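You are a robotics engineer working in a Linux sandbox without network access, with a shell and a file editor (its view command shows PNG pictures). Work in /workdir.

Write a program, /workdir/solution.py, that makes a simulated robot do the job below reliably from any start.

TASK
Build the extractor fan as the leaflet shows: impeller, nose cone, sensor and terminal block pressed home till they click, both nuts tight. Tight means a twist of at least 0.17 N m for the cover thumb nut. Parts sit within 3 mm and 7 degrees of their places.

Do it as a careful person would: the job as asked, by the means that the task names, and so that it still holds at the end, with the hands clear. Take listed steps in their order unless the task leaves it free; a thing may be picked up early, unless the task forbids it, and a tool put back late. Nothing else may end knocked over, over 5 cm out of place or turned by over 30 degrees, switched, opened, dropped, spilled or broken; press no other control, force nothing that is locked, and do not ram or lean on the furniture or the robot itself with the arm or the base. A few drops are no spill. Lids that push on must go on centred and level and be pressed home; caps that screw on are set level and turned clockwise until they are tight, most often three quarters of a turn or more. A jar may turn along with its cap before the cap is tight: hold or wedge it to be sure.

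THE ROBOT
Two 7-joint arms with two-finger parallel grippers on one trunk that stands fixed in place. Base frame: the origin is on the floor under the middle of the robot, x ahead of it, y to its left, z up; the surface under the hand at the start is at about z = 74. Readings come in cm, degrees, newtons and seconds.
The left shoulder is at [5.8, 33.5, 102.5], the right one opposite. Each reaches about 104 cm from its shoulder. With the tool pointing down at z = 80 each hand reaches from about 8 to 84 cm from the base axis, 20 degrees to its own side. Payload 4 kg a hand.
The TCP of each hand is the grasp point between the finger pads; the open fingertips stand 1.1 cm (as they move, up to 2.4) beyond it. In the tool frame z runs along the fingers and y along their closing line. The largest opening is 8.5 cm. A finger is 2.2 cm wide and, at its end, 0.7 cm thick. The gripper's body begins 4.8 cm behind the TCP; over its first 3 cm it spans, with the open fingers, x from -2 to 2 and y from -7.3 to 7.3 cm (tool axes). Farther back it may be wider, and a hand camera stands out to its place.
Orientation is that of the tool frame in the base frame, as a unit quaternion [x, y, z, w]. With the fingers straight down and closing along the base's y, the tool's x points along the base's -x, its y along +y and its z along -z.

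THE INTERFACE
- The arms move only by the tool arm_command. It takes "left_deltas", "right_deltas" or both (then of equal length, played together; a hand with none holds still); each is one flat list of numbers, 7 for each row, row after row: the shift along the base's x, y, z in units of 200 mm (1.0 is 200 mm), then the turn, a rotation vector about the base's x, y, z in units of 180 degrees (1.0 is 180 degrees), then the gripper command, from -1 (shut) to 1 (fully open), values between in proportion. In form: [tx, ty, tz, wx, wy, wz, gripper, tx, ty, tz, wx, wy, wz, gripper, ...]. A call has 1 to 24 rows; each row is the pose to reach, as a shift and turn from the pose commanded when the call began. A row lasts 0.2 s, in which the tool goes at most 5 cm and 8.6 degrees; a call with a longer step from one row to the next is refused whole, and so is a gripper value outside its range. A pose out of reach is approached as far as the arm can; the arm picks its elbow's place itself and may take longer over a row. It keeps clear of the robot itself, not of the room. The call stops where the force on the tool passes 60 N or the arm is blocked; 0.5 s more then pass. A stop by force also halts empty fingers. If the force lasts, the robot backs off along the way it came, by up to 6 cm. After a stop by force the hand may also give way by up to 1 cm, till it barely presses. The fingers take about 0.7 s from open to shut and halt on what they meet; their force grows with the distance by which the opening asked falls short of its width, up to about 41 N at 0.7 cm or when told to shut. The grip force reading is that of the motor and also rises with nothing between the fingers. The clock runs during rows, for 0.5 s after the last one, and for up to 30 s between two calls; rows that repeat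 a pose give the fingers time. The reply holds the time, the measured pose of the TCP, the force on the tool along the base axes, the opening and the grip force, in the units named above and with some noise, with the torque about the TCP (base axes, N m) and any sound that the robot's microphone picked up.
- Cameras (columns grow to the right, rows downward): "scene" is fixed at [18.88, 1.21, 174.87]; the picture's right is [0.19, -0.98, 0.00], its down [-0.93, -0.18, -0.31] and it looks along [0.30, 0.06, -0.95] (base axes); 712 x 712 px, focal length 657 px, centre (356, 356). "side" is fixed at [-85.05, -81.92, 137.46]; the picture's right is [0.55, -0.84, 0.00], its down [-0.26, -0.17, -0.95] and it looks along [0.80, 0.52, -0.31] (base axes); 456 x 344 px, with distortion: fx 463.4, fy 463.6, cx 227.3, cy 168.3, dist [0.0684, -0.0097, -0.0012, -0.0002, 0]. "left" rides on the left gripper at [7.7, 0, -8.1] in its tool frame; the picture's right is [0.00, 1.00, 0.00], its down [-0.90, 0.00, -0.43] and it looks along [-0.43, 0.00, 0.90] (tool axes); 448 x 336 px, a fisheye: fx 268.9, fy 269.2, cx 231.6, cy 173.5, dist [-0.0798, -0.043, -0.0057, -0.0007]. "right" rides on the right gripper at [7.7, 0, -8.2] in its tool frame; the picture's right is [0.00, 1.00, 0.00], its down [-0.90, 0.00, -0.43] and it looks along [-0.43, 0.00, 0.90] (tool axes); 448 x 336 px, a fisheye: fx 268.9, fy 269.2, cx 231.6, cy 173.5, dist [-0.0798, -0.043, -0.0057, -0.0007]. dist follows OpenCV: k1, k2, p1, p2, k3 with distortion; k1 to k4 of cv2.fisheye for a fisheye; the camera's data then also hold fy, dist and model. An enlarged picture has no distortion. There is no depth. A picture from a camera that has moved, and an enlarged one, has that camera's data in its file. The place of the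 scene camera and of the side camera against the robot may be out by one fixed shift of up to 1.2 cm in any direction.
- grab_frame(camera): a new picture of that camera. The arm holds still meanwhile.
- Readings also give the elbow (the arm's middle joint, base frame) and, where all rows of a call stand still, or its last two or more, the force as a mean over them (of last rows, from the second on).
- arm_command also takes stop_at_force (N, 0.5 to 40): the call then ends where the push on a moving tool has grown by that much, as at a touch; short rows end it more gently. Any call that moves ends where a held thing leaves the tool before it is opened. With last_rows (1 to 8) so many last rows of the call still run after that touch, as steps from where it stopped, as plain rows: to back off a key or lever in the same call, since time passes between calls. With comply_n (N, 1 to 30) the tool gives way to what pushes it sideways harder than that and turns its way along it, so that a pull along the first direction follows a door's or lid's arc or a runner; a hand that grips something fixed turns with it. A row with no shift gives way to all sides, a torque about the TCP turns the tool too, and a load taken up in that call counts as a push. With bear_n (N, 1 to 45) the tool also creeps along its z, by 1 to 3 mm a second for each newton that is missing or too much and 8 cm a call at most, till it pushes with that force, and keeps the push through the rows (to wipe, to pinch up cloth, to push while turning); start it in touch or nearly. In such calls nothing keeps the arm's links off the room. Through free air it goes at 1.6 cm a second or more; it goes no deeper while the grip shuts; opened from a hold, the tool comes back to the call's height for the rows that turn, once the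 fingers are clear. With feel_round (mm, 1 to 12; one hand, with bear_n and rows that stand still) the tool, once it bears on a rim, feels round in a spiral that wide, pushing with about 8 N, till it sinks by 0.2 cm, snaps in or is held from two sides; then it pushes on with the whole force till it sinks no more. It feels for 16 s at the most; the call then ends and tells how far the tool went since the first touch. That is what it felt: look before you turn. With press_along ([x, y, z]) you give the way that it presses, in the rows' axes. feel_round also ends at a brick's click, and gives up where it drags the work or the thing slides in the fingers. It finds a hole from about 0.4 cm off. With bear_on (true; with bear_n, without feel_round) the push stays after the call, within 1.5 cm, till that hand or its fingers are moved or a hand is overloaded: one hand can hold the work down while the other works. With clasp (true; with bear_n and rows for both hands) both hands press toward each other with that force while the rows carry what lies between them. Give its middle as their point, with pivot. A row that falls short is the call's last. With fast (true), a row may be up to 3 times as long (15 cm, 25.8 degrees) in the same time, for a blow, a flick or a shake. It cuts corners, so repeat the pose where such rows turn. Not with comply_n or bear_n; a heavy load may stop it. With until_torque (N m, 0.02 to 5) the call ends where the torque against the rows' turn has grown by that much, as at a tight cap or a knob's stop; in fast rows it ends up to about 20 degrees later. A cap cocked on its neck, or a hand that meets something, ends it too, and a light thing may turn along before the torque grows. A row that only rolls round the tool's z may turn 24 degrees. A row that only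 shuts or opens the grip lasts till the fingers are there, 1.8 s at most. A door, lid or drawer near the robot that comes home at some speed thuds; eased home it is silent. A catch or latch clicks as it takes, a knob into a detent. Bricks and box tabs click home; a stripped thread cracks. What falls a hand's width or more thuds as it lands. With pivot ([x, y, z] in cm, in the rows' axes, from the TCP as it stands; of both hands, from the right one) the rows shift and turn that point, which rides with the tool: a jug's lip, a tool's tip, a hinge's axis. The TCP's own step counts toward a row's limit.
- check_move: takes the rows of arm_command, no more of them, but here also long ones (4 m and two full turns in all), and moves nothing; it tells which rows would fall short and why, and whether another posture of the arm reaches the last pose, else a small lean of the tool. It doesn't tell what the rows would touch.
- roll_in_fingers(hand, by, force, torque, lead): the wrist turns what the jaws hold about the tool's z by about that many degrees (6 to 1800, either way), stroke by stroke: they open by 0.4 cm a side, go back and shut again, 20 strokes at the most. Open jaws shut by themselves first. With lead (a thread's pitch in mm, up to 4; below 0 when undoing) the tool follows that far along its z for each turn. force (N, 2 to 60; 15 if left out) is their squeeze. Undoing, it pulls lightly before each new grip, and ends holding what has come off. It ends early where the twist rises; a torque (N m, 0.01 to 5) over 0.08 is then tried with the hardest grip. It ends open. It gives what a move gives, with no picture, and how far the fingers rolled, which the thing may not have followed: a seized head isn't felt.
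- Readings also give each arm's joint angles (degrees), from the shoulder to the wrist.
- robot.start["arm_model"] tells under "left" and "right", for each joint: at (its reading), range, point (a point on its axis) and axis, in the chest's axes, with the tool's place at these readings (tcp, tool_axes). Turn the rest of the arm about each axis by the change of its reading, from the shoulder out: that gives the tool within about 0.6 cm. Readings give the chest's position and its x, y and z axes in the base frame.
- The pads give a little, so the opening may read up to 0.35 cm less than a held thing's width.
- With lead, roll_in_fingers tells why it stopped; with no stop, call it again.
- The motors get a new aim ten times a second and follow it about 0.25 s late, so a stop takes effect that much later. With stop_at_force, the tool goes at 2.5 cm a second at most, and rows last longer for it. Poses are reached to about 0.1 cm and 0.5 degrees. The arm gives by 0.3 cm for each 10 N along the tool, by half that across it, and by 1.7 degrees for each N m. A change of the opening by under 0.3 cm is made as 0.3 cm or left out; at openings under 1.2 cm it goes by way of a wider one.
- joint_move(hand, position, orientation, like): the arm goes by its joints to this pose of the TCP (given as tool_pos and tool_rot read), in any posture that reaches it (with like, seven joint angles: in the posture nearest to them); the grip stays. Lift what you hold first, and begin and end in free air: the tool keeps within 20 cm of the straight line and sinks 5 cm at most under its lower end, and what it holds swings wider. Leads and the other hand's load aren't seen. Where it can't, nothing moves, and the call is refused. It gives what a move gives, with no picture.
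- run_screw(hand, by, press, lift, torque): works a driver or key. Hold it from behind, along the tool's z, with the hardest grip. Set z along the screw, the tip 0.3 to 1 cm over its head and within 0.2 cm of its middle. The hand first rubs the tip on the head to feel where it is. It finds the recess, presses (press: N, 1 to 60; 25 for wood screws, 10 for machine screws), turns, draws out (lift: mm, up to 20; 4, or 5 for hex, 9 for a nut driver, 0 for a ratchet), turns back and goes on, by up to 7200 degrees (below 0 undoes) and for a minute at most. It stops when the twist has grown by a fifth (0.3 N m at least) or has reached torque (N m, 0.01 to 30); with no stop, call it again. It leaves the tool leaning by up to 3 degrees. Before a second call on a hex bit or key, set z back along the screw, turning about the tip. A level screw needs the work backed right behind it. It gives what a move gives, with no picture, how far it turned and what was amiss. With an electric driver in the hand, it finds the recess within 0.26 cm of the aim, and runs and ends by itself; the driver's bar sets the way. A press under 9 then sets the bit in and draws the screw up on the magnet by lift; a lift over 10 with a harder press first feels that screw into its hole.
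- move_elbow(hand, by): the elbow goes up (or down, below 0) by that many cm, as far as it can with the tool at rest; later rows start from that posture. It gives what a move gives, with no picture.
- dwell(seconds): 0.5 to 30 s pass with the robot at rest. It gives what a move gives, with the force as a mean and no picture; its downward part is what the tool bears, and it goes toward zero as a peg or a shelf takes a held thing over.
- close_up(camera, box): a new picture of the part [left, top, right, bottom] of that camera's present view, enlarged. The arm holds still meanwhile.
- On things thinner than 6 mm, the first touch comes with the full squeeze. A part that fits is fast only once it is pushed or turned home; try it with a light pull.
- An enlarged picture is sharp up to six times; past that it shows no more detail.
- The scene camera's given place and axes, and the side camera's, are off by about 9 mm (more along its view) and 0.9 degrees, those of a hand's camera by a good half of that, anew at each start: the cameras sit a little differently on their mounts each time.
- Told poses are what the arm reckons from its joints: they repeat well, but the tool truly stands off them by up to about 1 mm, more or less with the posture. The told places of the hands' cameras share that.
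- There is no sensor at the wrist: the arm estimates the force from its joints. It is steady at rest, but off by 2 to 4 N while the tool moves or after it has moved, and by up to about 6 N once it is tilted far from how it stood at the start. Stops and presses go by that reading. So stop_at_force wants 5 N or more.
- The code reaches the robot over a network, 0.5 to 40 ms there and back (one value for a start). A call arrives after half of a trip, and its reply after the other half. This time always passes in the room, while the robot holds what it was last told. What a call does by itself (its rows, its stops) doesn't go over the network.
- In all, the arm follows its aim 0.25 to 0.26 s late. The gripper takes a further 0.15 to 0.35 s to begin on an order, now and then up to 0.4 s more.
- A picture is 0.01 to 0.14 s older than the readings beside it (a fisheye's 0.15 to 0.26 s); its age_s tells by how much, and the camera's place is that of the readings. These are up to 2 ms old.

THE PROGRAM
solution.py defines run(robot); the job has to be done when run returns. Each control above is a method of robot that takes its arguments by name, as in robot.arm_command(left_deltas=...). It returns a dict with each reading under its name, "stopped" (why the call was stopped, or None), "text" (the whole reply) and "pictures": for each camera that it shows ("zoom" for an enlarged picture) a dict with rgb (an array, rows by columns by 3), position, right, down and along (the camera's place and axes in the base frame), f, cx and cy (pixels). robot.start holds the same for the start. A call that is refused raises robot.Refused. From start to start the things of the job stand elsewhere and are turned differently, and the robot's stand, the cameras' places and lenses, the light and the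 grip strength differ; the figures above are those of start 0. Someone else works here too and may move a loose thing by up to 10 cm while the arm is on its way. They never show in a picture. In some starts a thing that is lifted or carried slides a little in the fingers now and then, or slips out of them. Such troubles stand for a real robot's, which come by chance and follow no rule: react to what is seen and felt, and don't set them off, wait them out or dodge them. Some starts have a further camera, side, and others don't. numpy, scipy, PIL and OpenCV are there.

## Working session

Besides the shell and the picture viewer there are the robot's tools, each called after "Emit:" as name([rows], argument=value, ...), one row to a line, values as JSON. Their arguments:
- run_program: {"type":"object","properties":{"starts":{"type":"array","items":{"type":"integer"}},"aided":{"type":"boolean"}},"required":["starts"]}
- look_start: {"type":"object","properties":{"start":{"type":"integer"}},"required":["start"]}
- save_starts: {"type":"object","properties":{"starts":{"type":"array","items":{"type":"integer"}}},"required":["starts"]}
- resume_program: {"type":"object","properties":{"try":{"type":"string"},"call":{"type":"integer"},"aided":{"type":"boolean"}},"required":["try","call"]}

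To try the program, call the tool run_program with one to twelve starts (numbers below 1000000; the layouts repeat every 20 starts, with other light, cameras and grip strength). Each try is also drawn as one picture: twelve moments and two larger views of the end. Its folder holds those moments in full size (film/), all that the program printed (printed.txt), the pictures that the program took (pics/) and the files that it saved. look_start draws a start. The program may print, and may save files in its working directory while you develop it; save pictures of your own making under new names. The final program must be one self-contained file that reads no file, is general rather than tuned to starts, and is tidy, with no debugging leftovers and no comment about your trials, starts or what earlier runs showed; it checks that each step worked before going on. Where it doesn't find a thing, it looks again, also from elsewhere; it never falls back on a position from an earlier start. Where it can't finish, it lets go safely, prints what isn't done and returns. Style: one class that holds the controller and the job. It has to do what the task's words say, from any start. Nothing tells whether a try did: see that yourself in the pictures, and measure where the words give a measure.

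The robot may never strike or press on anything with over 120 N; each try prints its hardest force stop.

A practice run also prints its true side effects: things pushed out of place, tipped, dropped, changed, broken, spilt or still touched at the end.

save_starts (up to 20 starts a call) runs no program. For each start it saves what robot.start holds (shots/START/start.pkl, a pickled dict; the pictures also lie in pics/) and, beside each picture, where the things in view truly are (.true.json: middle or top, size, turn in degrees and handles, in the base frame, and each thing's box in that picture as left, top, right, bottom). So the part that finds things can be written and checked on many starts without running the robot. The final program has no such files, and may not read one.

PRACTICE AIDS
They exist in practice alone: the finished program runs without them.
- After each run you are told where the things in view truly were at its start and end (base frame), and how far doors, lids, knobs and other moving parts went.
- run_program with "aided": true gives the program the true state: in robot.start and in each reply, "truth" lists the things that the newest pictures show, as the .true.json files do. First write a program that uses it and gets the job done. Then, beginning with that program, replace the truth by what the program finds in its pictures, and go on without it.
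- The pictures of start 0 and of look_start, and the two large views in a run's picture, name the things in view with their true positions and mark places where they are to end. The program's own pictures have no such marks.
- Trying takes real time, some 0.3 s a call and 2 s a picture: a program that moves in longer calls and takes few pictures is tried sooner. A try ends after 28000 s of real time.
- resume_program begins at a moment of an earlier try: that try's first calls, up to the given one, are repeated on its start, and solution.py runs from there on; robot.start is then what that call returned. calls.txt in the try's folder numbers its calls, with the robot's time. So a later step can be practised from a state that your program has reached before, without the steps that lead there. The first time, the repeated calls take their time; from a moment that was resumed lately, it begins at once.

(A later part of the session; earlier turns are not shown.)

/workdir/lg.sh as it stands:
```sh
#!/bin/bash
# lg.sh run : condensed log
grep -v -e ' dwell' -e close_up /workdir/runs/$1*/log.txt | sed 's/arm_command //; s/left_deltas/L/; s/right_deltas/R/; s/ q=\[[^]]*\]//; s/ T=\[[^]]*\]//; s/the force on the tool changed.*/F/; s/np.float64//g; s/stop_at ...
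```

```bash
cd /workdir; cat /tmp/mock_all.txt; ./lg.sh 022 | cut -c1-210 | head -330
```

```text
0/0 t=544 The fan is built. | strain283 strain284 strain289 strain290 strain291
1/1 t=555 The fan is built. | strain1
2/2 t=304 Trouble: no way to take the sensor. Trouble: no way to take the sensor. Trouble: no way to take the sensor. Trouble: no way to take the sensor. Trouble: no way to take the sensor. Trouble: no way to take the sensor. Not done: sensor, terminal block, cover, fir | 
3/3 t=514 The fan is built. | 
4/4 t=534 The fan is built. | strain1 strain207 strain208 strain209 strain214 strain215
5/5 t=528 The fan is built. | strain1 strain188 strain194 strain195 strain271 strain272
6/6 t=527 The fan is built. | strain259 strain260 strain266 strain267
7/7 t=507 The fan is built. | strain1 strain243 strain244 strain245 strain250 strain251
8/8 t=553 The fan is built. | strain211 strain212 strain218 strain219 strain297 strain298
9/9 t=497 The fan is built. | strain8 strain238 strain239 strain240 strain241 strain247
10/10 t=513 The fan is built. | hit235:-0.09:parts tray hit236:-0.09:parts tray strain244 strain245 strain251 strain252
11/11 t=516 The fan is built. | 
12/12 t=561 The fan is built. | 
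13/13 t=541 The fan is built. | strain1 strain186 strain187 strain188 strain189
14/14 t=549 The fan is built. | 
15/15 t=537 The fan is built. | strain192 strain193 strain198 strain199 strain200 strain201
16/16 t=548 The fan is built. | 
17/17 t=550 The fan is built. | 
18/18 t=554 The fan is built. | 
19/19 t=549 The fan is built. | 
1 {L: 15} t=3.6 pos=[40.1, 38.2, 106.39] F=[1.2, 1.1, 0.1] w=8.53 g=0.0
2 {L: 14} t=6.9 pos=[38.0, 41.98, 106.01] F=[0.2, 1.3, 1.6] w=8.53 g=0.1
3 {R: 15} t=10.4 pos=[44.87, -2.58, 105.27] F=[0.2, 0.4, 1.3] w=8.53 g=0.0
4 {R: 14} t=13.8 pos=[44.44, 1.98, 107.2] F=[0.0, -1.2, 0.7] w=8.53 g=0.0
# scan[find_plate] plate [0.68 0.35] | err[-0.8  -0.5   0.05] yaw=-90.0 tilt=0 foot=74.0
# fit[find_plate] plate 0.89 [-0.02  0.08  0.04] [0.5 0.6 1.1] | err[-0.82 -0.42  0.09] yaw=-90.0 tilt=0 foot=74.0
7 {R: 6} t=22.9 pos=[40.69, 8.36, 98.02] F=[-0.3, -0.9, 1.1] w=8.53 g=0.0
10 {R: 5} t=26.9 pos=[37.87, 8.27, 88.64] F=[0.4, -2.8, 1.6] w=8.53 g=0.1
13 {R: 14} t=32.5 pos=[41.4, 8.18, 86.98] F=[0.5, -0.2, -0.1] w=8.53 g=0.2
16 {R: 13} t=37.9 pos=[41.6, 13.73, 89.91] F=[1.2, -1.2, 2.3] w=8.53 g=0.0
19 {R: 3} t=42.1 pos=[41.61, 8.71, 86.94] F=[0.6, 0.3, 1.4] w=8.53 g=0.0
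22 {R: 3} t=45.5 pos=[41.69, 3.73, 90.0] F=[0.9, 0.8, -2.1] w=8.53 g=0.1
25 {R: 13} t=51.7 pos=[41.67, 8.69, 87.05] F=[1.0, 0.0, -0.1] w=8.53 g=0.1
# fit[calibrate] plate 0.87 [-0.  0. -0.] [-0. -0.  0.] | err[ 0.04 -0.04  0.01] yaw=-90.0 tilt=0 foot=74.0
# mount 8 [-0.55 -0.56 -0.16] [0.31 0.27 0.71] table 73.96 bright 114.59 noise 0.26
28 {R: 15} t=58.0 pos=[39.12, -18.35, 107.23] F=[0.8, -0.3, -0.3] w=8.53 g=0.0
# scan[find_tray] parts tray [0.96 0.59] | err[  1.74 -57.04  -0.14] yaw=-87.0 tilt=0 foot=74.0
# fit[find_tray] parts tray 0.76 [ 0.07  0.08 -0.01] [ 0. -0.  1.] | err[  1.81 -56.96  -0.15] yaw=-87.0 tilt=0 foot=74.0
31 {R: 11} t=62.8 pos=[37.93, -41.99, 106.01] F=[0.4, -0.1, -1.1] w=8.53 g=0.2
32 {L: 15} t=66.3 pos=[36.12, 8.61, 107.2] F=[-0.4, 3.4, -0.6] w=8.53 g=0.1
# scan[find_plate] plate [0.71 0.24] | err[0.04 0.36 0.01] yaw=-90.0 tilt=0 foot=74.0
# fit[find_plate] plate 0.89 [-0.05 -0.11 -0.07] [ 0.2 -0.  -1. ] | err[-0.01  0.25 -0.07] yaw=-90.0 tilt=0 foot=74.0
35 {L: 5} t=75.7 pos=[41.55, 8.91, 97.87] F=[-0.9, 0.3, 0.6] w=8.53 g=0.0
38 {L: 5} t=79.7 pos=[38.67, 8.8, 88.93] F=[-0.2, 0.8, 1.0] w=8.53 g=0.1
41 {L: 14} t=85.3 pos=[41.64, 8.8, 87.05] F=[0.0, 1.3, 1.8] w=8.53 g=0.1
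44 {L: 13} t=90.8 pos=[41.66, 13.84, 90.04] F=[-0.1, 0.6, -0.1] w=8.53 g=0.0
47 {L: 3} t=94.2 pos=[41.68, 8.79, 86.99] F=[-1.0, 2.0, -0.6] w=8.53 g=0.0
50 {L: 3} t=97.8 pos=[41.63, 3.75, 90.06] F=[-0.1, 1.6, 1.6] w=8.53 g=0.0
53 {L: 13} t=103.3 pos=[41.63, 8.78, 87.09] F=[-0.8, -0.2, 0.7] w=8.53 g=0.0
# fit[calibrate] plate 0.87 [-0.   -0.   -0.01] [ 0. -0. -0.] | err[-0.    0.15  0.11] yaw=-90.0 tilt=0 foot=74.0
# mount 8 [-0.07  0.02 -0.18] [-0.02  0.09  0.71] table 74.06 bright 129.06 noise 0.25
56 {L: 15} t=109.5 pos=[39.04, 35.82, 107.31] F=[-0.8, -1.6, -0.6] w=8.53 g=0.2
# scan[find_tray] parts tray [0.97 0.57] | err[-0.1   0.15 -0.04] yaw=-87.0 tilt=0 foot=74.0
# fit[find_tray] parts tray 1.00 [ 0.08  0.13 -0.01] [ 0.  -0.   0.7] | err[-0.02  0.28 -0.05] yaw=-87.0 tilt=0 foot=74.0
# scan[<lambda>] impeller [0.14] | err[ 15.61 -57.46  -0.02] yaw=-87.0 tilt=0 foot=74.4
# scan[<lambda>] impeller [1.51] | err[-0.02  0.18  0.08] yaw=-87.0 tilt=0 foot=74.4
# scan[<genexpr>] cover [0.89 0.72 0.7 ] | err[ 0.01 -0.01  0.01] yaw=-107.0 tilt=0 foot=74.4
# fit[take_stock] cover 0.92 [-0.01  0.01 -0.  ] [ 0.   0.  -0.9] | err[-0.01 -0.01  0.01] yaw=-107.0 tilt=0 foot=74.4
# scan[<genexpr>] first nut [0.84 0.76 0.1 ] | err[ 0.01 -0.06  0.03] yaw=106.0 tilt=0 foot=74.4
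# fit[take_stock] first nut 0.81 [ 0.07 -0.02  0.  ] [ 0.   0.  -4.6] | err[ 0.08 -0.08  0.03] yaw=106.0 tilt=0 foot=74.4
# scan[<genexpr>] second nut [0.84 0.76 0.1 ] | err[ 0.01 -0.06  0.03] yaw=106.0 tilt=0 foot=74.4
# fit[take_stock] second nut 0.83 [0.06 0.08 0.  ] [-0.   0.  -5.8] | err[0.06 0.02 0.03] yaw=-129.0 tilt=0 foot=74.4
# scan[<genexpr>] impeller [1.51 0.78 0.64] | err[-0.02  0.18  0.08] yaw=-87.0 tilt=0 foot=74.4
# fit[take_stock] impeller 0.89 [ 0.   -0.02 -0.  ] [ 0.  -0.  -0.4] | err[-0.02  0.16  0.08] yaw=-87.0 tilt=0 foot=74.4
# scan[<genexpr>] timer board [0.82 0.71 0.56] | err[-0.22  0.28  0.06] yaw=-87.0 tilt=0 foot=74.4
# fit[take_stock] timer board 0.74 [ 0.1  -0.09 -0.  ] [ 0.   0.  -1.8] | err[-0.12  0.2   0.06] yaw=-87.0 tilt=0 foot=74.4
# scan[<genexpr>] motor [0.86 0.52 0.26] | err[-0.12 -0.02  0.06] yaw=73.0 tilt=0 foot=74.4
# fit[take_stock] motor 0.55 [ 0.07  0.19 -0.  ] [ 0.   0.  -6.9] | err[-0.05  0.17  0.06] yaw=73.0 tilt=0 foot=74.4
# scan[<genexpr>] terminal block [1.8  0.55 0.3 ] | err[-0.02  0.18  0.04] yaw=-137.0 tilt=90 foot=74.4
# fit[take_stock] terminal block 0.84 [-0.02 -0.03  0.  ] [ 0.  -0.  -0.8] | err[-0.04  0.15  0.04] yaw=-137.0 tilt=90 foot=74.4
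# scan[<genexpr>] capacitor [1.16 0.85 0.4 ] | err[-0.02  0.08  0.06] yaw=126.0 tilt=0 foot=74.4
# fit[take_stock] capacitor 0.53 [-0.04  0.01  0.  ] [ -0.    0.  -12.2] | err[-0.06  0.09  0.06] yaw=126.0 tilt=0 foot=74.4
# scan[<genexpr>] sensor [1.73 0.94 0.67] | err[-0.12  0.08  0.04] yaw=-129.0 tilt=90 foot=74.4
# fit[take_stock] sensor 0.73 [ 0.  0. -0.] [-0.  -0.   1.4] | err[-0.11  0.09  0.04] yaw=-129.0 tilt=90 foot=74.4
# scan[<genexpr>] nose cone [0.95 0.84 0.37] | err[-0.02  0.18  0.11] yaw=78.0 tilt=0 foot=74.4
# fit[take_stock] nose cone 1.00 [-0.01 -0.01  0.  ] [-0.  -0.   6.4] | err[-0.03  0.18  0.11] yaw=78.0 tilt=0 foot=74.4
# MARK install motor 59 t 128.70 cpu 49.62
# choose pick left motor seating_grasps 1.17 open 5.20 hd -82 lean 0 [ 33.  25. -38.]
60 {L: 14} t=132.5 pos=[37.99, 28.07, 81.95] F=[-0.1, 2.1, 2.2] w=5.24 g=0.0
# scan[inspect] motor [0.65] | err[0.05 0.07 0.06] yaw=73.0 tilt=0 foot=74.4
# fit[inspect] motor 0.74 [ 0.06 -0.09  0.  ] [0.  0.  1.1] | err[0.01 0.08 0.06] yaw=73.0 tilt=0 foot=74.4
63 {L: 1} t=134.4 pos=[38.11, 27.97, 82.0] F=[0.8, 1.6, 0.6] w=5.24 g=0.1
64 {L: 12, sf: 10} t=137.3 pos=[38.07, 27.97, 77.75] F=[-1.1, 1.2, 1.3] w=5.24 g=0.1
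65 {L: 1} t=138.7 pos=[38.08, 27.98, 77.76] F=[-0.4, 2.6, 1.1] w=3.75 g=35.8
# fit[pick] motor 0.85 [0.01 0.01 0.01] [0. 0. 0.] | err[-0.01  0.09  0.06] yaw=73.0 tilt=0 foot=74.4
68 {L: 3} t=140.9 pos=[38.12, 27.99, 79.74] F=[-1.1, 2.9, -1.3] w=3.75 g=35.9
# MARK insert 69 t 142.00 cpu 50.25
70 {L: 17} t=146.1 pos=[41.59, 8.7, 83.08] F=[-0.8, -0.3, -0.2] w=3.75 g=35.9
# fit[check_load] motor 0.85 [ 0.01 -0.   -0.  ] [-0.1 -0.  -0. ] | err[0.01 0.1  0.08] yaw=63.0 tilt=0 foot=79.7
# LOAD motor | err[0.01 0.1  0.08] yaw=63.0 tilt=0 foot=79.7
# fit[check_plate] plate 0.75 [ 0.01 -0.03  0.  ] [ 0.  0. -0.] | err[0.   0.12 0.11] yaw=-90.0 tilt=0 foot=74.0
74 {L: 1} t=148.1 pos=[41.61, 8.72, 83.07] F=[-0.6, -0.1, -0.2] w=3.75 g=35.3
75 {L: 11, sf: 8} t=150.8 pos=[41.6, 8.78, 78.94] F=[-0.5, 0.1, -0.3] w=3.75 g=35.5
76 {L: 9, sf: 8} t=153.1 pos=[41.67, 8.69, 77.85] F=[-0.7, 1.7, 4.6] w=3.75 g=35.5
77 {L: 1} t=154.7 pos=[41.66, 8.68, 77.85] F=[0.3, 0.2, -0.3] w=4.48 g=0.1
78 {L: 3} t=155.8 pos=[41.63, 8.77, 80.63] F=[-0.5, 2.4, 0.0] w=4.48 g=0.1
# fit[standing_proud] motor 0.84 [ 0.04 -0.01 -0.05] [0.1 0.4 2.3] | err[0.04 0.11 0.04] yaw=64.0 tilt=0 foot=74.5
# fit[standing_proud] motor 0.47 [ 0.03  0.01 -0.22] [-0.5  0.5 -0.1] | err[0.03 0.13 0.48] yaw=64.0 tilt=0 foot=74.5
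# MARK install impeller 81 t 158.00 cpu 50.65
# choose pick left impeller seating_grasps 0.51 open 4.18 hd -90 lean 0 [ 31.  22. -59.]
82 {L: 16} t=162.3 pos=[35.26, 38.17, 80.83] F=[-1.5, 3.0, 1.2] w=4.16 g=0.0
# scan[inspect] impeller [1.32] | err[-0.02  0.16  0.08] yaw=-87.0 tilt=0 foot=74.4
# fit[inspect] impeller 0.90 [ 0.03 -0.01  0.  ] [0.1 0.  0. ] | err[0.02 0.14 0.09] yaw=-87.0 tilt=0 foot=74.4
85 {L: 1} t=164.2 pos=[35.28, 38.17, 80.86] F=[-1.5, 2.7, 1.1] w=4.16 g=0.0
86 {L: 8, sf: 10} t=166.4 pos=[35.26, 38.18, 78.05] F=[0.5, 0.0, 0.8] w=4.16 g=0.0
87 {L: 1} t=168.0 pos=[35.29, 38.2, 78.07] F=[-1.0, 0.2, 3.6] w=2.81 g=35.9
# fit[pick] impeller 0.87 [-0.   -0.01  0.  ] [0.  0.  0.1] | err[0.   0.13 0.09] yaw=-87.0 tilt=0 foot=74.4
90 {L: 3} t=170.3 pos=[35.36, 38.13, 80.01] F=[0.0, 2.3, -3.8] w=2.81 g=36.0
# MARK insert 91 t 171.30 cpu 51.38
92 {L: 24} t=176.8 pos=[41.57, 8.77, 83.31] F=[-1.6, -0.6, 1.5] w=2.81 g=36.3
# fit[check_load] impeller 0.88 [ 0.02 -0.01 -0.  ] [-0. -0.  0.] | err[0.01 0.13 0.09] yaw=-118.0 tilt=0 foot=79.7
# LOAD impeller | err[0.01 0.13 0.09] yaw=-118.0 tilt=0 foot=79.7
# fit[check_plate] plate 0.85 [0.01 0.03 0.01] [ 0.  -0.  -0.1] | err[0.01 0.15 0.12] yaw=-90.0 tilt=0 foot=74.0
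96 {L: 1} t=178.8 pos=[41.59, 8.79, 83.34] F=[-1.6, -0.4, 0.8] w=2.81 g=35.7
97 {L: 3, sf: 8} t=180.0 pos=[41.59, 8.78, 82.31] F=[0.3, 0.9, -0.7] w=2.81 g=35.2
98 {L: 13, sf: 8} t=183.2 pos=[41.66, 8.73, 80.92] F=[-0.2, 1.1, 1.0] w=2.81 g=35.4 || stopped in row 13 (left hand): F
99 {L: 6} t=184.9 pos=[41.69, 8.73, 80.89] F=[-1.5, 2.6, 16.8] w=2.81 g=35.6
100 {L: 3} t=186.1 pos=[41.66, 8.74, 80.79] F=[-2.6, 1.4, 25.2] w=2.81 g=35.9 || heard: snap
101 {L: 3} t=187.2 pos=[41.69, 8.74, 80.8] F=[-2.2, -0.1, 2.4] w=2.81 g=36.2
102 {L: 1} t=188.3 pos=[41.7, 8.75, 80.8] F=[-0.7, 0.6, 2.6] w=3.51 g=0.1
103 {L: 3} t=189.5 pos=[41.74, 8.71, 83.81] F=[0.4, 0.5, -0.5] w=3.51 g=0.1
# MARK install nose cone 104 t 190.50 cpu 51.70
# choose pick left nose cone seating_grasps 0.51 open 3.60 hd -84 lean 0 [ 41.  32. -61.]
105 {L: 14} t=194.5 pos=[46.35, 35.14, 79.32] F=[0.3, 1.2, 1.9] w=3.51 g=0.0
# scan[inspect] nose cone [0.6] | err[ 0.07 -0.02  0.11] yaw=78.0 tilt=0 foot=74.4
# fit[inspect] nose cone 0.89 [ 0.06 -0.06 -0.  ] [ 0.  -0.  -2.5] | err[0.03 0.11 0.11] yaw=78.0 tilt=0 foot=74.4
108 {L: 1} t=196.4 pos=[46.35, 35.13, 79.3] F=[-0.8, -0.1, 1.1] w=3.51 g=0.0
109 {L: 7, sf: 10} t=198.3 pos=[46.39, 35.14, 76.93] F=[-0.7, 1.2, 2.3] w=3.51 g=0.1
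110 {L: 1} t=199.4 pos=[46.39, 35.14, 76.92] F=[-0.5, 0.9, 2.2] w=2.19 g=35.5
# fit[pick] nose cone 0.86 [-0.    0.04 -0.  ] [ 0.  0. -0.] | err[-0.01  0.15  0.01] yaw=78.0 tilt=0 foot=74.4
113 {L: 3} t=201.7 pos=[46.44, 35.12, 79.06] F=[-0.6, 0.9, -3.3] w=2.19 g=35.9
# MARK insert 114 t 202.80 cpu 52.47
115 {L: 21} t=207.6 pos=[41.64, 8.75, 83.58] F=[0.9, 2.9, -0.7] w=2.19 g=35.6
# fit[check_load] nose cone 0.87 [-0.02 -0.01  0.  ] [-0.  -0.1  0. ] | err[0.03 0.09 0.07] yaw=43.0 tilt=0 foot=81.1
# LOAD nose cone | err[0.03 0.09 0.07] yaw=43.0 tilt=0 foot=81.1
# fit[check_plate] plate 0.81 [-0.    0.01  0.01] [ 0.  -0.   0.1] | err[0.01 0.16 0.11] yaw=-90.0 tilt=0 foot=74.0
119 {L: 1} t=209.6 pos=[41.63, 8.77, 83.6] F=[1.0, 3.5, -0.3] w=2.19 g=36.0
120 {L: 3, sf: 8} t=210.8 pos=[41.58, 8.75, 82.59] F=[0.9, 1.0, 0.7] w=2.19 g=35.4
121 {L: 9, sf: 8} t=213.0 pos=[41.63, 8.72, 81.87] F=[-2.3, 1.5, 1.9] w=2.19 g=35.8 || stopped in row 8 (left hand): F
122 {L: 6} t=214.7 pos=[41.62, 8.69, 81.74] F=[-2.7, 2.0, 15.9] w=2.19 g=35.2 || heard: snap
123 {L: 2} t=215.7 pos=[41.63, 8.7, 81.75] F=[-1.7, 1.5, 1.1] w=2.19 g=34.8
124 {L: 1} t=216.8 pos=[41.63, 8.7, 81.75] F=[-1.9, 1.9, 0.8] w=2.92 g=0.2
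125 {L: 3} t=217.9 pos=[41.61, 8.67, 84.73] F=[0.5, 1.6, -1.2] w=2.92 g=0.1
# MARK install timer board 126 t 219.00 cpu 52.77
# choose pick left timer board seating_grasps 0.87 open 6.40 hd -87 lean 0 [ 46.  39. -62.]
127 {L: 13} t=222.3 pos=[50.31, 28.93, 82.19] F=[1.4, -1.8, 1.3] w=6.45 g=0.0
# scan[inspect] timer board [1.41] | err[-0.02  0.3   0.06] yaw=-87.0 tilt=0 foot=74.4
# fit[inspect] timer board 0.98 [ 0.1  -0.04 -0.01] [ 0.   0.  -0.1] | err[-0.02  0.15  0.05] yaw=-87.0 tilt=0 foot=74.4
130 {L: 1} t=224.3 pos=[50.45, 28.94, 82.21] F=[0.4, -0.6, 0.2] w=6.45 g=0.0
131 {L: 9, sf: 10} t=226.7 pos=[50.33, 28.94, 79.05] F=[-0.2, 0.4, 0.3] w=6.45 g=0.1
132 {L: 1} t=228.5 pos=[50.34, 28.95, 79.12] F=[-1.0, 1.9, 0.5] w=5.0 g=35.8
# fit[pick] timer board 0.86 [ 0.01  0.02 -0.  ] [-0.   0.   0.4] | err[-0.05  0.17  0.05] yaw=-87.0 tilt=0 foot=74.4
135 {L: 3} t=230.8 pos=[50.39, 28.99, 81.13] F=[0.0, 0.5, -2.2] w=5.0 g=35.5
# MARK insert 136 t 231.80 cpu 53.22
137 {L: 14} t=235.3 pos=[46.85, 16.58, 88.6] F=[1.6, 2.7, 1.7] w=5.0 g=35.7
138 {L: 13} t=238.4 pos=[42.65, 2.31, 84.35] F=[-0.3, 2.5, 3.3] w=5.0 g=35.9
# fit[check_load] timer board 0.85 [0.01 0.   0.01] [-0.1 -0.   0.1] | err[-0.01  0.13  0.07] yaw=-91.0 tilt=0 foot=79.7
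# LOAD timer board | err[-0.01  0.13  0.07] yaw=-91.0 tilt=0 foot=79.7
# fit[check_plate] plate 0.81 [ 0.02 -0.01  0.  ] [-0. -0.  0.] | err[0.03 0.15 0.11] yaw=-90.0 tilt=0 foot=74.0
142 {L: 1} t=240.4 pos=[42.77, 2.32, 84.4] F=[-0.2, 1.3, 3.0] w=5.0 g=35.8
143 {L: 11, sf: 8} t=243.2 pos=[42.79, 2.32, 80.52] F=[0.0, 0.7, 1.7] w=5.0 g=35.6
144 {L: 11, sf: 8} t=245.9 pos=[42.8, 2.27, 79.2] F=[0.0, 1.1, 5.9] w=5.0 g=35.7
145 {L: 1} t=247.5 pos=[42.78, 2.28, 79.21] F=[-0.2, 0.3, 1.8] w=5.67 g=0.0
146 {L: 3} t=248.6 pos=[42.72, 2.33, 82.0] F=[0.3, -0.1, -1.6] w=5.67 g=0.1
# fit[standing_proud] timer board 0.98 [ 0.02  0.   -0.08] [-0.2  0.2 -0.2] | err[-0.02  0.14 -0.01] yaw=-90.0 tilt=0 foot=74.5
# fit[standing_proud] timer board 0.55 [ 0.02  0.   -0.13] [0.1 0.2 0.1] | err[-0.01  0.14  0.53] yaw=-90.0 tilt=0 foot=74.5
# MARK install capacitor 149 t 250.80 cpu 53.62
150 {L: 20} t=255.7 pos=[57.81, 34.01, 83.54] F=[0.2, -1.6, 0.5] w=8.53 g=0.1
# fit[find_top] capacitor 0.93 [0.03 0.03 0.  ] [ 0.  -0.   2.8] | err[-0.02  0.12  0.06] yaw=126.0 tilt=0 foot=74.4
# marks 0.99
# choose pick left capacitor seating_grasps 0.72 open 3.20 hd 6 lean 0 [50. 43. 22.]
153 {L: 2} t=258.7 pos=[54.59, 34.02, 82.05] F=[-1.1, 0.0, 1.3] w=3.16 g=0.1
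# scan[inspect] capacitor [1.3] | err[-0.02  0.12  0.06] yaw=126.0 tilt=0 foot=74.4
# fit[inspect] capacitor 0.91 [-0.01 -0.01  0.  ] [ 0.  -0.   1.5] | err[-0.03  0.11  0.06] yaw=126.0 tilt=0 foot=74.4
156 {L: 1} t=260.6 pos=[54.59, 34.02, 82.05] F=[-1.3, 0.1, 1.5] w=3.16 g=0.1
< truncated 37 characters >, 34.03, 78.78] F=[-0.1, 0.0, 2.2] w=3.16 g=0.0
158 {L: 1} t=264.1 pos=[54.56, 34.04, 78.77] F=[-1.2, 0.4, 1.7] w=1.81 g=35.6
# fit[pick] capacitor 0.83 [ 0.02  0.02 -0.  ] [-0.  0.  0.] | err[-0.01  0.15  0.05] yaw=126.0 tilt=0 foot=74.4
161 {L: 3} t=266.4 pos=[54.58, 34.1, 80.83] F=[0.2, 0.1, -1.1] w=1.81 g=35.9
# MARK insert 162 t 267.40 cpu 54.61
163 {L: 21} t=272.3 pos=[37.16, 15.15, 84.05] F=[0.4, -0.2, 1.7] w=1.81 g=35.8
# fit[check_load] capacitor 0.93 [-0.01  0.    0.  ] [-0.  0. -0.] | err[-0.03  0.16  0.08] yaw=43.0 tilt=0 foot=79.7
# LOAD capacitor | err[-0.03  0.16  0.08] yaw=43.0 tilt=0 foot=79.7
# fit[check_plate] plate 0.83 [-0.03 -0.01 -0.  ] [0. 0. 0.] | err[-0.    0.14  0.11] yaw=-90.0 tilt=0 foot=74.0
167 {L: 1} t=274.3 pos=[37.19, 15.17, 84.07] F=[-0.5, -1.1, 1.4] w=1.81 g=35.9
168 {L: 11, sf: 8} t=277.0 pos=[37.11, 15.09, 80.16] F=[-0.6, 0.2, 0.9] w=1.81 g=35.4
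169 {L: 11, sf: 8} t=279.9 pos=[37.2, 15.09, 78.85] F=[-1.8, 0.3, 1.8] w=1.81 g=35.6 || stopped in row 11 (left hand): F
170 {L: 1} t=281.4 pos=[37.21, 15.1, 78.85] F=[-1.3, 0.4, 1.3] w=2.43 g=0.1
171 {L: 3} t=282.5 pos=[37.15, 15.1, 81.87] F=[-2.2, 2.4, -2.4] w=2.48 g=0.1
# fit[standing_proud] capacitor 0.90 [0.03 0.   0.01] [-0.1  0.3 -0. ] | err[-0.01  0.09  0.07] yaw=43.0 tilt=0 foot=74.5
# fit[standing_proud] capacitor 0.90 [ 0.03 -0.   -0.59] [-0.1  0.3 -0. ] | err[-0.01  0.08  0.07] yaw=43.0 tilt=0 foot=74.5
# MARK install sensor 174 t 284.70 cpu 55.00
175 {L: 15} t=288.5 pos=[50.58, 31.06, 82.31] F=[-0.7, -0.7, 0.5] w=8.48 g=0.0
# fit[find_top] sensor 0.98 [ 0.02  0.04 -0.  ] [-0.  -0.  -0.1] | err[-0.09  0.13  0.04] yaw=-177.0 tilt=90 foot=74.4
# marks 0.29
# choose present left sensor turning_grasps 10.42 open 3.36 hd 1 lean -30 [58. 78. 12.]
# choose present left sensor flat_grasps 1.29 open 4.78 hd -89 lean 0 [ 42.  33. -62.]
# choose pick left sensor flat_grasps 1.29 open 4.78 hd -89 lean 0 [ 42.  33. -62.]
178 {L: 18} t=294.7 pos=[47.25, 31.42, 79.4] F=[2.0, 2.3, 0.4] w=4.81 g=0.0
# scan[inspect] sensor [1.68] | err[-0.09  0.13  0.04] yaw=-177.0 tilt=90 foot=74.4
# fit[inspect] sensor 1.00 [ 0.04 -0.01  0.  ] [-0.  -0.  -0.2] | err[-0.06  0.12  0.04] yaw=-177.0 tilt=90 foot=74.4
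181 {L: 1} t=296.7 pos=[47.34, 31.46, 79.39] F=[1.9, 1.7, 1.2] w=4.81 g=0.0
182 {L: 6, sf: 10} t=298.5 pos=[47.35, 31.47, 77.12] F=[-0.4, 1.8, 2.1] w=4.81 g=0.0
183 {L: 1} t=300.1 pos=[47.34, 31.48, 77.13] F=[-0.4, 1.7, 2.5] w=3.4 g=36.2
# fit[pick] sensor 1.00 [-0.01 -0.01 -0.  ] [-0.  0.  0.] | err[-0.07  0.11  0.04] yaw=141.0 tilt=90 foot=74.4
186 {L: 3} t=302.4 pos=[47.4, 31.49, 79.17] F=[0.5, 0.0, -1.3] w=3.4 g=36.0
187 {L: 13} t=307.0 pos=[37.02, 31.23, 78.66] F=[-2.6, -1.5, 1.0] w=3.4 g=36.5
188 {L: 12, sf: 6} t=310.0 pos=[36.98, 31.24, 77.15] F=[-0.7, 0.3, 1.8] w=3.4 g=35.6 || stopped in row 12 (left hand): F
189 {L: 1} t=311.2 pos=[37.08, 31.27, 77.14] F=[0.4, 0.7, 0.4] w=4.81 g=0.1
190 {L: 3} t=312.3 pos=[37.04, 31.26, 80.16] F=[1.2, 0.9, -0.7] w=4.81 g=0.0
191 {L: 16} t=316.3 pos=[39.65, 29.22, 82.35] F=[-2.6, 0.7, 0.2] w=8.48 g=0.1
# fit[find_top] sensor 0.97 [0.03 0.03 0.  ] [-0. -0.  0.] | err[-0.09  0.19  0.04] yaw=-1.0 tilt=90 foot=74.4
# marks 0.28
# choose pick left sensor turning_grasps 0.35 open 3.36 hd -30 lean -30 [47. 63.  3.]
194 {L: 8} t=319.6 pos=[38.93, 29.65, 79.64] F=[0.9, 2.7, 2.5] w=3.32 g=0.1
# scan[inspect] sensor [1.75] | err[0.01 0.19 0.04] yaw=-1.0 tilt=90 foot=74.4
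# fit[inspect] sensor 0.97 [ 0.04 -0.02  0.01] [-0.  -0.   0.2] | err[-0.05  0.17  0.05] yaw=-1.0 tilt=90 foot=74.4
197 {L: 1} t=321.6 pos=[39.01, 29.68, 79.67] F=[-0.6, 2.8, 0.5] w=3.32 g=0.1
198 {L: 8, sf: 10} t=323.7 pos=[37.68, 30.41, 77.22] F=[-0.9, -1.7, 1.4] w=3.32 g=0.0
199 {L: 1} t=325.1 pos=[37.81, 30.34, 77.24] F=[0.4, 0.3, -0.5] w=2.0 g=35.6
# fit[pick] sensor 0.72 [-0.1   0.05 -0.  ] [ 0.   0.  -0.3] | err[-0.14  0.13  0.05] yaw=-85.0 tilt=90 foot=74.4
202 {L: 3} t=327.3 pos=[37.71, 30.34, 79.27] F=[-1.3, 1.6, -1.7] w=2.0 g=35.7
203 {L: 13} t=330.7 pos=[45.19, 33.94, 84.75] F=[-1.3, 0.5, 2.1] w=2.0 g=36.2
204 {L: 13} t=333.8 pos=[52.57, 37.43, 78.68] F=[0.2, -0.3, 1.7] w=2.0 g=35.8
205 {L: 12, sf: 6} t=336.8 pos=[52.61, 37.5, 77.16] F=[-1.3, -0.9, 5.0] w=2.0 g=35.5
206 {L: 1} t=338.3 pos=[52.61, 37.49, 77.17] F=[-0.8, -1.1, 1.1] w=3.35 g=0.2
207 {L: 3} t=339.5 pos=[52.58, 37.45, 79.94] F=[1.8, -2.1, -0.2] w=3.35 g=0.1
208 {L: 20} t=344.2 pos=[55.91, 35.36, 83.38] F=[-0.5, 1.0, -1.7] w=8.53 g=0.0
# fit[find_top] sensor 1.00 [0.04 0.08 0.  ] [ 0.1 -0.  -0.5] | err[0.01 0.2  0.05] yaw=90.0 tilt=0 foot=74.4
# marks 0.30
# choose pick left sensor seating_grasps 1.09 open 3.40 hd -91 lean 0 [ 48.  41. -74.]
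211 {L: 16} t=349.2 pos=[52.61, 35.28, 81.59] F=[-0.8, 1.4, 1.7] w=3.4 g=0.1
# scan[inspect] sensor [1.71] | err[0.01 0.2  0.05] yaw=90.0 tilt=0 foot=74.4
# fit[inspect] sensor 0.97 [ 0.   -0.03  0.  ] [0.  0.  0.9] | err[0.01 0.17 0.05] yaw=90.0 tilt=0 foot=74.4
214 {L: 1} t=351.1 pos=[52.63, 35.29, 81.63] F=[-1.7, 0.8, 0.7] w=3.4 g=0.1
215 {L: 8, sf: 10} t=353.3 pos=[52.63, 35.25, 78.87] F=[-0.2, 0.9, 3.4] w=3.4 g=0.1
216 {L: 1} t=354.8 pos=[52.63, 35.26, 78.87] F=[-0.4, 0.9, 3.6] w=2.0 g=36.0
# fit[pick] sensor 0.81 [-0.  0. -0.] [ 0.  -0.   0.8] | err[0.03 0.08 0.05] yaw=90.0 tilt=0 foot=74.4
219 {L: 3} t=357.1 pos=[52.65, 35.25, 80.9] F=[0.0, 0.4, -1.0] w=2.0 g=36.1
# MARK insert 220 t 358.10 cpu 58.75
221 {L: 19} t=362.5 pos=[42.18, 15.14, 84.16] F=[0.9, 0.3, 1.5] w=2.0 g=35.2
# fit[check_load] sensor 0.79 [-0.02  0.    0.  ] [0.1 0.2 0.7] | err[-0.03  0.16  0.04] yaw=88.0 tilt=0 foot=79.7
# LOAD sensor | err[-0.03  0.16  0.04] yaw=88.0 tilt=0 foot=79.7
# fit[check_plate] plate 0.87 [-0.   -0.01 -0.  ] [ 0.   0.  -0.1] | err[-0.    0.13  0.11] yaw=-90.0 tilt=0 foot=74.0
225 {L: 1} t=364.5 pos=[42.21, 15.05, 84.13] F=[-1.8, 0.6, 0.7] w=2.0 g=35.8
226 {L: 11, sf: 8} t=367.2 pos=[42.21, 15.12, 80.21] F=[0.3, 1.8, 1.9] w=2.0 g=36.1
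227 {L: 11, sf: 8} t=370.1 pos=[42.19, 15.09, 79.1] F=[0.1, 2.8, 4.0] w=2.0 g=35.9 || stopped in row 11 (left hand): F
228 {L: 5} t=371.6 pos=[42.21, 15.09, 79.08] F=[-2.0, 3.6, 19.3] w=2.0 g=35.5
229 {L: 2} t=372.5 pos=[42.21, 15.13, 79.07] F=[-1.6, 1.1, 20.8] w=2.0 g=36.1
230 {L: 5} t=374.1 pos=[42.15, 15.12, 78.98] F=[-2.6, 0.8, 32.4] w=2.0 g=36.5 || heard: snap
231 {L: 4} t=375.4 pos=[42.16, 15.12, 78.99] F=[-0.5, -0.4, 1.9] w=2.0 g=35.8
232 {L: 1} t=376.6 pos=[42.16, 15.13, 78.99] F=[-0.7, -0.1, 1.7] w=2.67 g=0.0
233 {L: 3} t=377.7 pos=[42.15, 15.17, 81.98] F=[0.3, -0.2, -0.7] w=2.67 g=0.2
# MARK install terminal block 234 t 378.70 cpu 58.98
235 {L: 15} t=382.5 pos=[40.73, 29.56, 84.97] F=[-1.1, 0.2, 0.3] w=8.53 g=0.1
236 {L: 14} t=385.8 pos=[39.32, 42.51, 82.24] F=[-0.6, 1.7, 1.2] w=8.53 g=0.0
# fit[find_top] terminal block 1.00 [ 0.03 -0.04  0.  ] [-0.  -0.   0.3] | err[-0.01  0.11  0.04] yaw=-137.0 tilt=90 foot=74.4
# marks 0.57
# choose present left terminal block turning_grasps 0.50 open 4.36 hd 133 lean -30 [39. 22. 53.]
# choose pick left terminal block turning_grasps 0.50 open 4.36 hd 133 lean -30 [39. 22. 53.]
239 {L: 16} t=390.8 pos=[48.74, 42.96, 79.68] F=[-0.3, 0.1, -0.2] w=4.35 g=0.0
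# scan[inspect] terminal block [1.83] | err[-0.01  0.21  0.04] yaw=-137.0 tilt=90 foot=74.4
# fit[inspect] terminal block 1.00 [-0.01  0.02  0.  ] [ 0.   0.  -0.4] | err[-0.01  0.14  0.04] yaw=-137.0 tilt=90 foot=74.4
242 {L: 1} t=392.8 pos=[48.72, 43.13, 79.63] F=[-0.5, -0.4, -1.4] w=4.35 g=0.0
243 {L: 8, sf: 10} t=394.9 pos=[49.7, 42.0, 77.13] F=[-0.2, 1.4, 1.3] w=4.35 g=0.0
244 {L: 1} t=396.7 pos=[49.69, 41.99, 77.13] F=[-0.1, 1.5, 1.6] w=3.0 g=35.7
# fit[pick] terminal block 0.75 [-0.01 -0.05 -0.  ] [-0.  -0.  -0.1] | err[-0.01  0.1   0.04] yaw=-138.0 tilt=90 foot=74.4
247 {L: 3} t=399.0 pos=[49.76, 41.98, 79.17] F=[-0.1, 0.7, -1.6] w=3.0 g=36.0
248 {L: 20} t=403.9 pos=[48.2, 38.99, 84.43] F=[0.2, 0.9, -3.4] w=3.0 g=36.4
249 {L: 20} t=407.2 pos=[47.0, 36.65, 84.41] F=[-0.3, 1.3, -0.2] w=3.0 g=35.9
!! Trouble: the left hand did not get where it was sent.
250 {L: 16} t=411.0 pos=[48.68, 39.83, 83.72] F=[2.3, -1.6, 0.6] w=3.0 g=36.2
251 {L: 15} t=414.6 pos=[49.74, 41.99, 78.61] F=[0.4, 0.7, 0.5] w=3.0 g=35.5
252 {L: 12, sf: 6} t=417.6 pos=[49.66, 41.97, 77.16] F=[2.2, -2.2, 2.6] w=3.0 g=35.8 || stopped in row 12 (left hand): F
253 {L: 1} t=418.8 pos=[49.66, 41.97, 77.16] F=[2.7, -2.3, 2.2] w=4.35 g=0.1
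254 {L: 3} t=419.9 pos=[49.7, 41.9, 80.19] F=[-0.4, -0.2, -1.8] w=4.35 g=0.1
255 {L: 24} t=425.3 pos=[36.08, 8.7, 107.22] F=[0.6, 2.3, -1.1] w=8.53 g=0.0
# scan[find_plate] plate [0.6  0.22] | err[-0.    0.13  0.11] yaw=-91.0 tilt=0 foot=74.0
# fit[find_plate] plate 0.79 [ 0.02 -0.09 -0.  ] [-0.  -0.   0.3] | err[0.02 0.04 0.11] yaw=-91.0 tilt=0 foot=74.0
258 {L: 12} t=435.9 pos=[39.1, 35.73, 107.27] F=[0.0, 0.7, -2.0] w=8.53 g=0.0
# scan[find_tray] parts tray [0.98 0.6 ] | err[-0.08  0.04 -0.04] yaw=-87.0 tilt=0 foot=74.0
# fit[find_tray] parts tray 1.00 [ 0.15  0.14 -0.01] [ 0.  -0.   0.7] | err[ 0.07  0.18 -0.05] yaw=-87.0 tilt=0 foot=74.0
# scan[<genexpr>] terminal block [1.79 1.19 0.32] | err[-0.03  0.08  0.04] yaw=-138.0 tilt=90 foot=74.4
# fit[take_stock] terminal block 0.84 [-0.   -0.04  0.  ] [ 0.  -0.  -0.3] | err[-0.04  0.05  0.04] yaw=-138.0 tilt=90 foot=74.4
# MARK install terminal block 261 t 441.00 cpu 69.53
262 {L: 4} t=442.3 pos=[44.92, 41.22, 107.15] F=[-1.9, 0.8, -0.7] w=8.53 g=0.1
# scan[<genexpr>] terminal block [1.64 0.98 0.82] | err[-0.01  0.2   0.04] yaw=-138.0 tilt=90 foot=74.4
# scan[<genexpr>] terminal block [0.67 0.64 0.61] | err[0.49 0.6  0.95] yaw=-138.0 tilt=90 foot=74.4
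# scan[<genexpr>] terminal block [0.67 0.63 0.55] | err[-0.51  0.7   0.94] yaw=-138.0 tilt=90 foot=74.4
265 {L: 12} t=450.2 pos=[52.28, 44.01, 82.25] F=[-0.7, 0.7, 1.8] w=8.53 g=0.2
268 {L: 15} t=455.1 pos=[53.15, 39.4, 82.38] F=[-0.1, 2.1, 0.6] w=8.53 g=0.0
# EXAMINE terminal block [50.39 41.4  75.04] True [(0.94, 0.02), (0.94, 0.02), (0.94, 0.02), (0.94, 0.02), (0.94, 0.02), (0.94, 0.02), (0.94, 0.02), (0.94, -0.0)] rest [(0.92, -0.0)] | err[-0.04  0.13  0.02] ya
271 {L: 11} t=460.2 pos=[50.77, 39.88, 82.38] F=[1.4, 1.6, -0.1] w=8.53 g=0.1
!! Trouble: the left hand did not get where it was sent.
272 {L: 1} t=460.9 pos=[50.77, 39.89, 82.4] F=[1.1, 1.6, 0.0] w=8.53 g=0.0
273 {L: 4} t=462.3 pos=[50.73, 39.88, 86.43] F=[-0.5, 1.3, -1.4] w=8.53 g=0.0
274 {L: 18} t=466.5 pos=[36.17, 8.62, 107.3] F=[0.2, 1.5, -0.1] w=8.53 g=0.1
# scan[find_plate] plate [0.59 0.22] | err[0.02 0.04 0.11] yaw=-91.0 tilt=0 foot=74.0
# fit[find_plate] plate 0.79 [0.02 0.03 0.  ] [-0.  -0.   0.3] | err[0.04 0.07 0.11] yaw=-91.0 tilt=0 foot=74.0
277 {L: 12} t=476.8 pos=[39.15, 35.73, 107.27] F=[-0.3, -0.3, -0.1] w=8.53 g=0.1
# scan[find_tray] parts tray [0.98 0.6 ] | err[-0.06  0.07 -0.04] yaw=-87.0 tilt=0 foot=74.0
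# fit[find_tray] parts tray 1.00 [ 0.12  0.11 -0.01] [ 0.  -0.   0.8] | err[ 0.06  0.18 -0.05] yaw=-87.0 tilt=0 foot=74.0
# scan[<genexpr>] terminal block [1.8  1.19 0.3 ] | err[-0.04  0.08  0.04] yaw=-138.0 tilt=90 foot=74.4
# fit[take_stock] terminal block 0.84 [ 0.01 -0.03  0.  ] [ 0.  -0.  -0.9] | err[-0.03  0.05  0.04] yaw=-138.0 tilt=90 foot=74.4
# MARK install terminal block 280 t 481.90 cpu 85.25
281 {L: 4} t=483.2 pos=[44.91, 41.29, 107.18] F=[-1.4, -1.2, -0.8] w=8.53 g=0.1
# scan[<genexpr>] terminal block [1.64 0.93 0.85] | err[0.06 0.13 0.04] yaw=-138.0 tilt=90 foot=74.4
# scan[<genexpr>] terminal block [0.73 0.66 0.61] | err[0.36 0.93 0.95] yaw=-138.0 tilt=90 foot=74.4
# scan[<genexpr>] terminal block [0.74 0.7  0.56] | err[0.36 0.53 0.94] yaw=-138.0 tilt=90 foot=74.4
284 {L: 12} t=491.1 pos=[52.45, 43.91, 82.36] F=[-0.9, 0.9, 1.8] w=8.53 g=0.0
287 {L: 15} t=495.9 pos=[53.22, 39.32, 82.33] F=[-0.1, 2.5, 0.8] w=8.53 g=0.1
# EXAMINE terminal block [50.46 41.33 75.04] True [(0.92, 0.01), (0.92, 0.01), (0.92, 0.01), (0.92, 0.01), (0.92, 0.01), (0.92, 0.01), (0.92, 0.01), (0.92, -0.01)] rest [(0.94, -0.0)] | err[-0.04  0.14  0.03] y
290 {L: 2} t=500.2 pos=[52.56, 38.82, 82.38] F=[1.3, 1.1, -1.1] w=8.53 g=0.0
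# fit[find_top] terminal block 1.00 [0.01 0.03 0.  ] [ 0.   0.  -0.2] | err[-0.03  0.17  0.03] yaw=-138.0 tilt=90 foot=74.4
# marks 0.00
293 {L: 18} t=505.6 pos=[39.39, 42.48, 82.35] F=[1.4, -0.5, 0.5] w=8.53 g=0.0
# fit[find_top] terminal block 0.98 [ 0.01 -0.04  0.  ] [-0.  -0.  -0.3] | err[-0.03  0.1   0.03] yaw=-138.0 tilt=90 foot=74.4
# marks 0.57
# choose present left terminal block turning_grasps 0.52 open 4.36 hd 132 lean -30 [39. 22. 52.]
# choose pick left terminal block turning_grasps 0.52 open 4.36 hd 132 lean -30 [39. 22. 52.]
296 {L: 16} t=510.5 pos=[48.74, 43.0, 79.66] F=[-0.7, 1.0, 1.1] w=4.4 g=0.0
# scan[inspect] terminal block [1.83] | err[-0.03  0.2   0.03] yaw=-138.0 tilt=90 foot=74.4
# fit[inspect] terminal block 0.98 [-0.01  0.01  0.  ] [ 0.   0.  -0.2] | err[-0.03  0.1   0.03] yaw=-138.0 tilt=90 foot=74.4
299 {L: 1} t=512.6 pos=[48.74, 43.01, 79.69] F=[-0.7, 1.0, 1.2] w=4.4 g=0.0
300 {L: 8, sf: 10} t=514.7 pos=[49.73, 41.92, 77.16] F=[-0.3, 1.5, 0.4] w=4.4 g=0.1
301 {L: 1} t=516.5 pos=[49.72, 41.92, 77.17] F=[-0.5, 1.4, 0.4] w=3.0 g=35.3
# fit[pick] terminal block 0.80 [ 0.01 -0.07 -0.  ] [-0.  -0.   0.1] | err[-0.02  0.04  0.03] yaw=-138.0 tilt=90 foot=74.4
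304 {L: 3} t=518.8 pos=[49.69, 41.92, 79.21] F=[-0.7, 1.0, -3.0] w=3.0 g=35.9
305 {L: 20} t=523.5 pos=[48.2, 38.96, 84.36] F=[0.3, 2.5, -0.2] w=3.0 g=35.9
306 {L: 20} t=528.1 pos=[46.75, 35.97, 78.35] F=[0.7, 1.2, 1.0] w=3.0 g=35.8
307 {L: 12, sf: 6} t=530.9 pos=[46.7, 35.96, 77.16] F=[0.1, 1.1, 0.6] w=3.0 g=35.9 || stopped in row 11 (left hand): F
308 {L: 1} t=532.0 pos=[46.71, 35.97, 77.17] F=[1.1, 0.9, -0.7] w=4.4 g=0.1
309 {L: 3} t=533.2 pos=[46.76, 35.97, 80.14] F=[1.5, 2.0, -3.5] w=4.4 g=0.0
310 {L: 13} t=536.3 pos=[51.15, 35.43, 83.25] F=[-0.6, 0.8, -1.3] w=8.53 g=0.0
!! Trouble: the left hand did not get where it was sent.
311 {L: 1} t=537.1 pos=[51.12, 35.44, 83.23] F=[-0.5, 0.7, -1.2] w=8.53 g=0.1
312 {L: 4} t=539.1 pos=[51.19, 35.46, 87.23] F=[-0.1, 2.2, -2.4] w=8.48 g=0.0
313 {L: 16} t=540.7 pos=[51.15, 35.57, 87.24] F=[-0.6, 2.7, -1.8] w=8.53 g=0.0
!! Trouble: the left hand did not get where it was sent.
314 {L: 1} t=541.4 pos=[51.16, 35.57, 87.24] F=[-0.5, 2.6, -1.6] w=8.53 g=0.1
315 {L: 4} t=543.5 pos=[51.18, 35.56, 91.15] F=[1.4, 1.2, -0.4] w=8.48 g=0.0
316 {L: 16} t=545.1 pos=[51.04, 35.64, 91.25] F=[0.7, 1.2, 0.7] w=8.53 g=0.1
!! Trouble: the left hand did not get where it was sent.
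317 {L: 1} t=545.8 pos=[51.05, 35.63, 91.26] F=[0.7, 1.1, 0.6] w=8.53 g=0.1
318 {L: 4} t=547.9 pos=[51.13, 35.65, 95.24] F=[1.3, 0.6, -2.0] w=8.53 g=0.1
319 {L: 15} t=549.4 pos=[51.09, 35.74, 95.33] F=[-0.2, -0.3, -0.3] w=8.53 g=0.0
!! Trouble: the left hand did not get where it was sent.
320 {L: 1} t=550.2 pos=[51.07, 35.68, 95.3] F=[1.2, 1.7, -0.7] w=8.48 g=0.1
321 {L: 4} t=552.2 pos=[50.97, 35.79, 99.25] F=[-0.1, 1.1, -0.2] w=8.53 g=0.0
322 {L: 7} t=555.0 pos=[38.01, 41.89, 106.05] F=[-1.0, 1.6, -1.1] w=8.53 g=0.1
```

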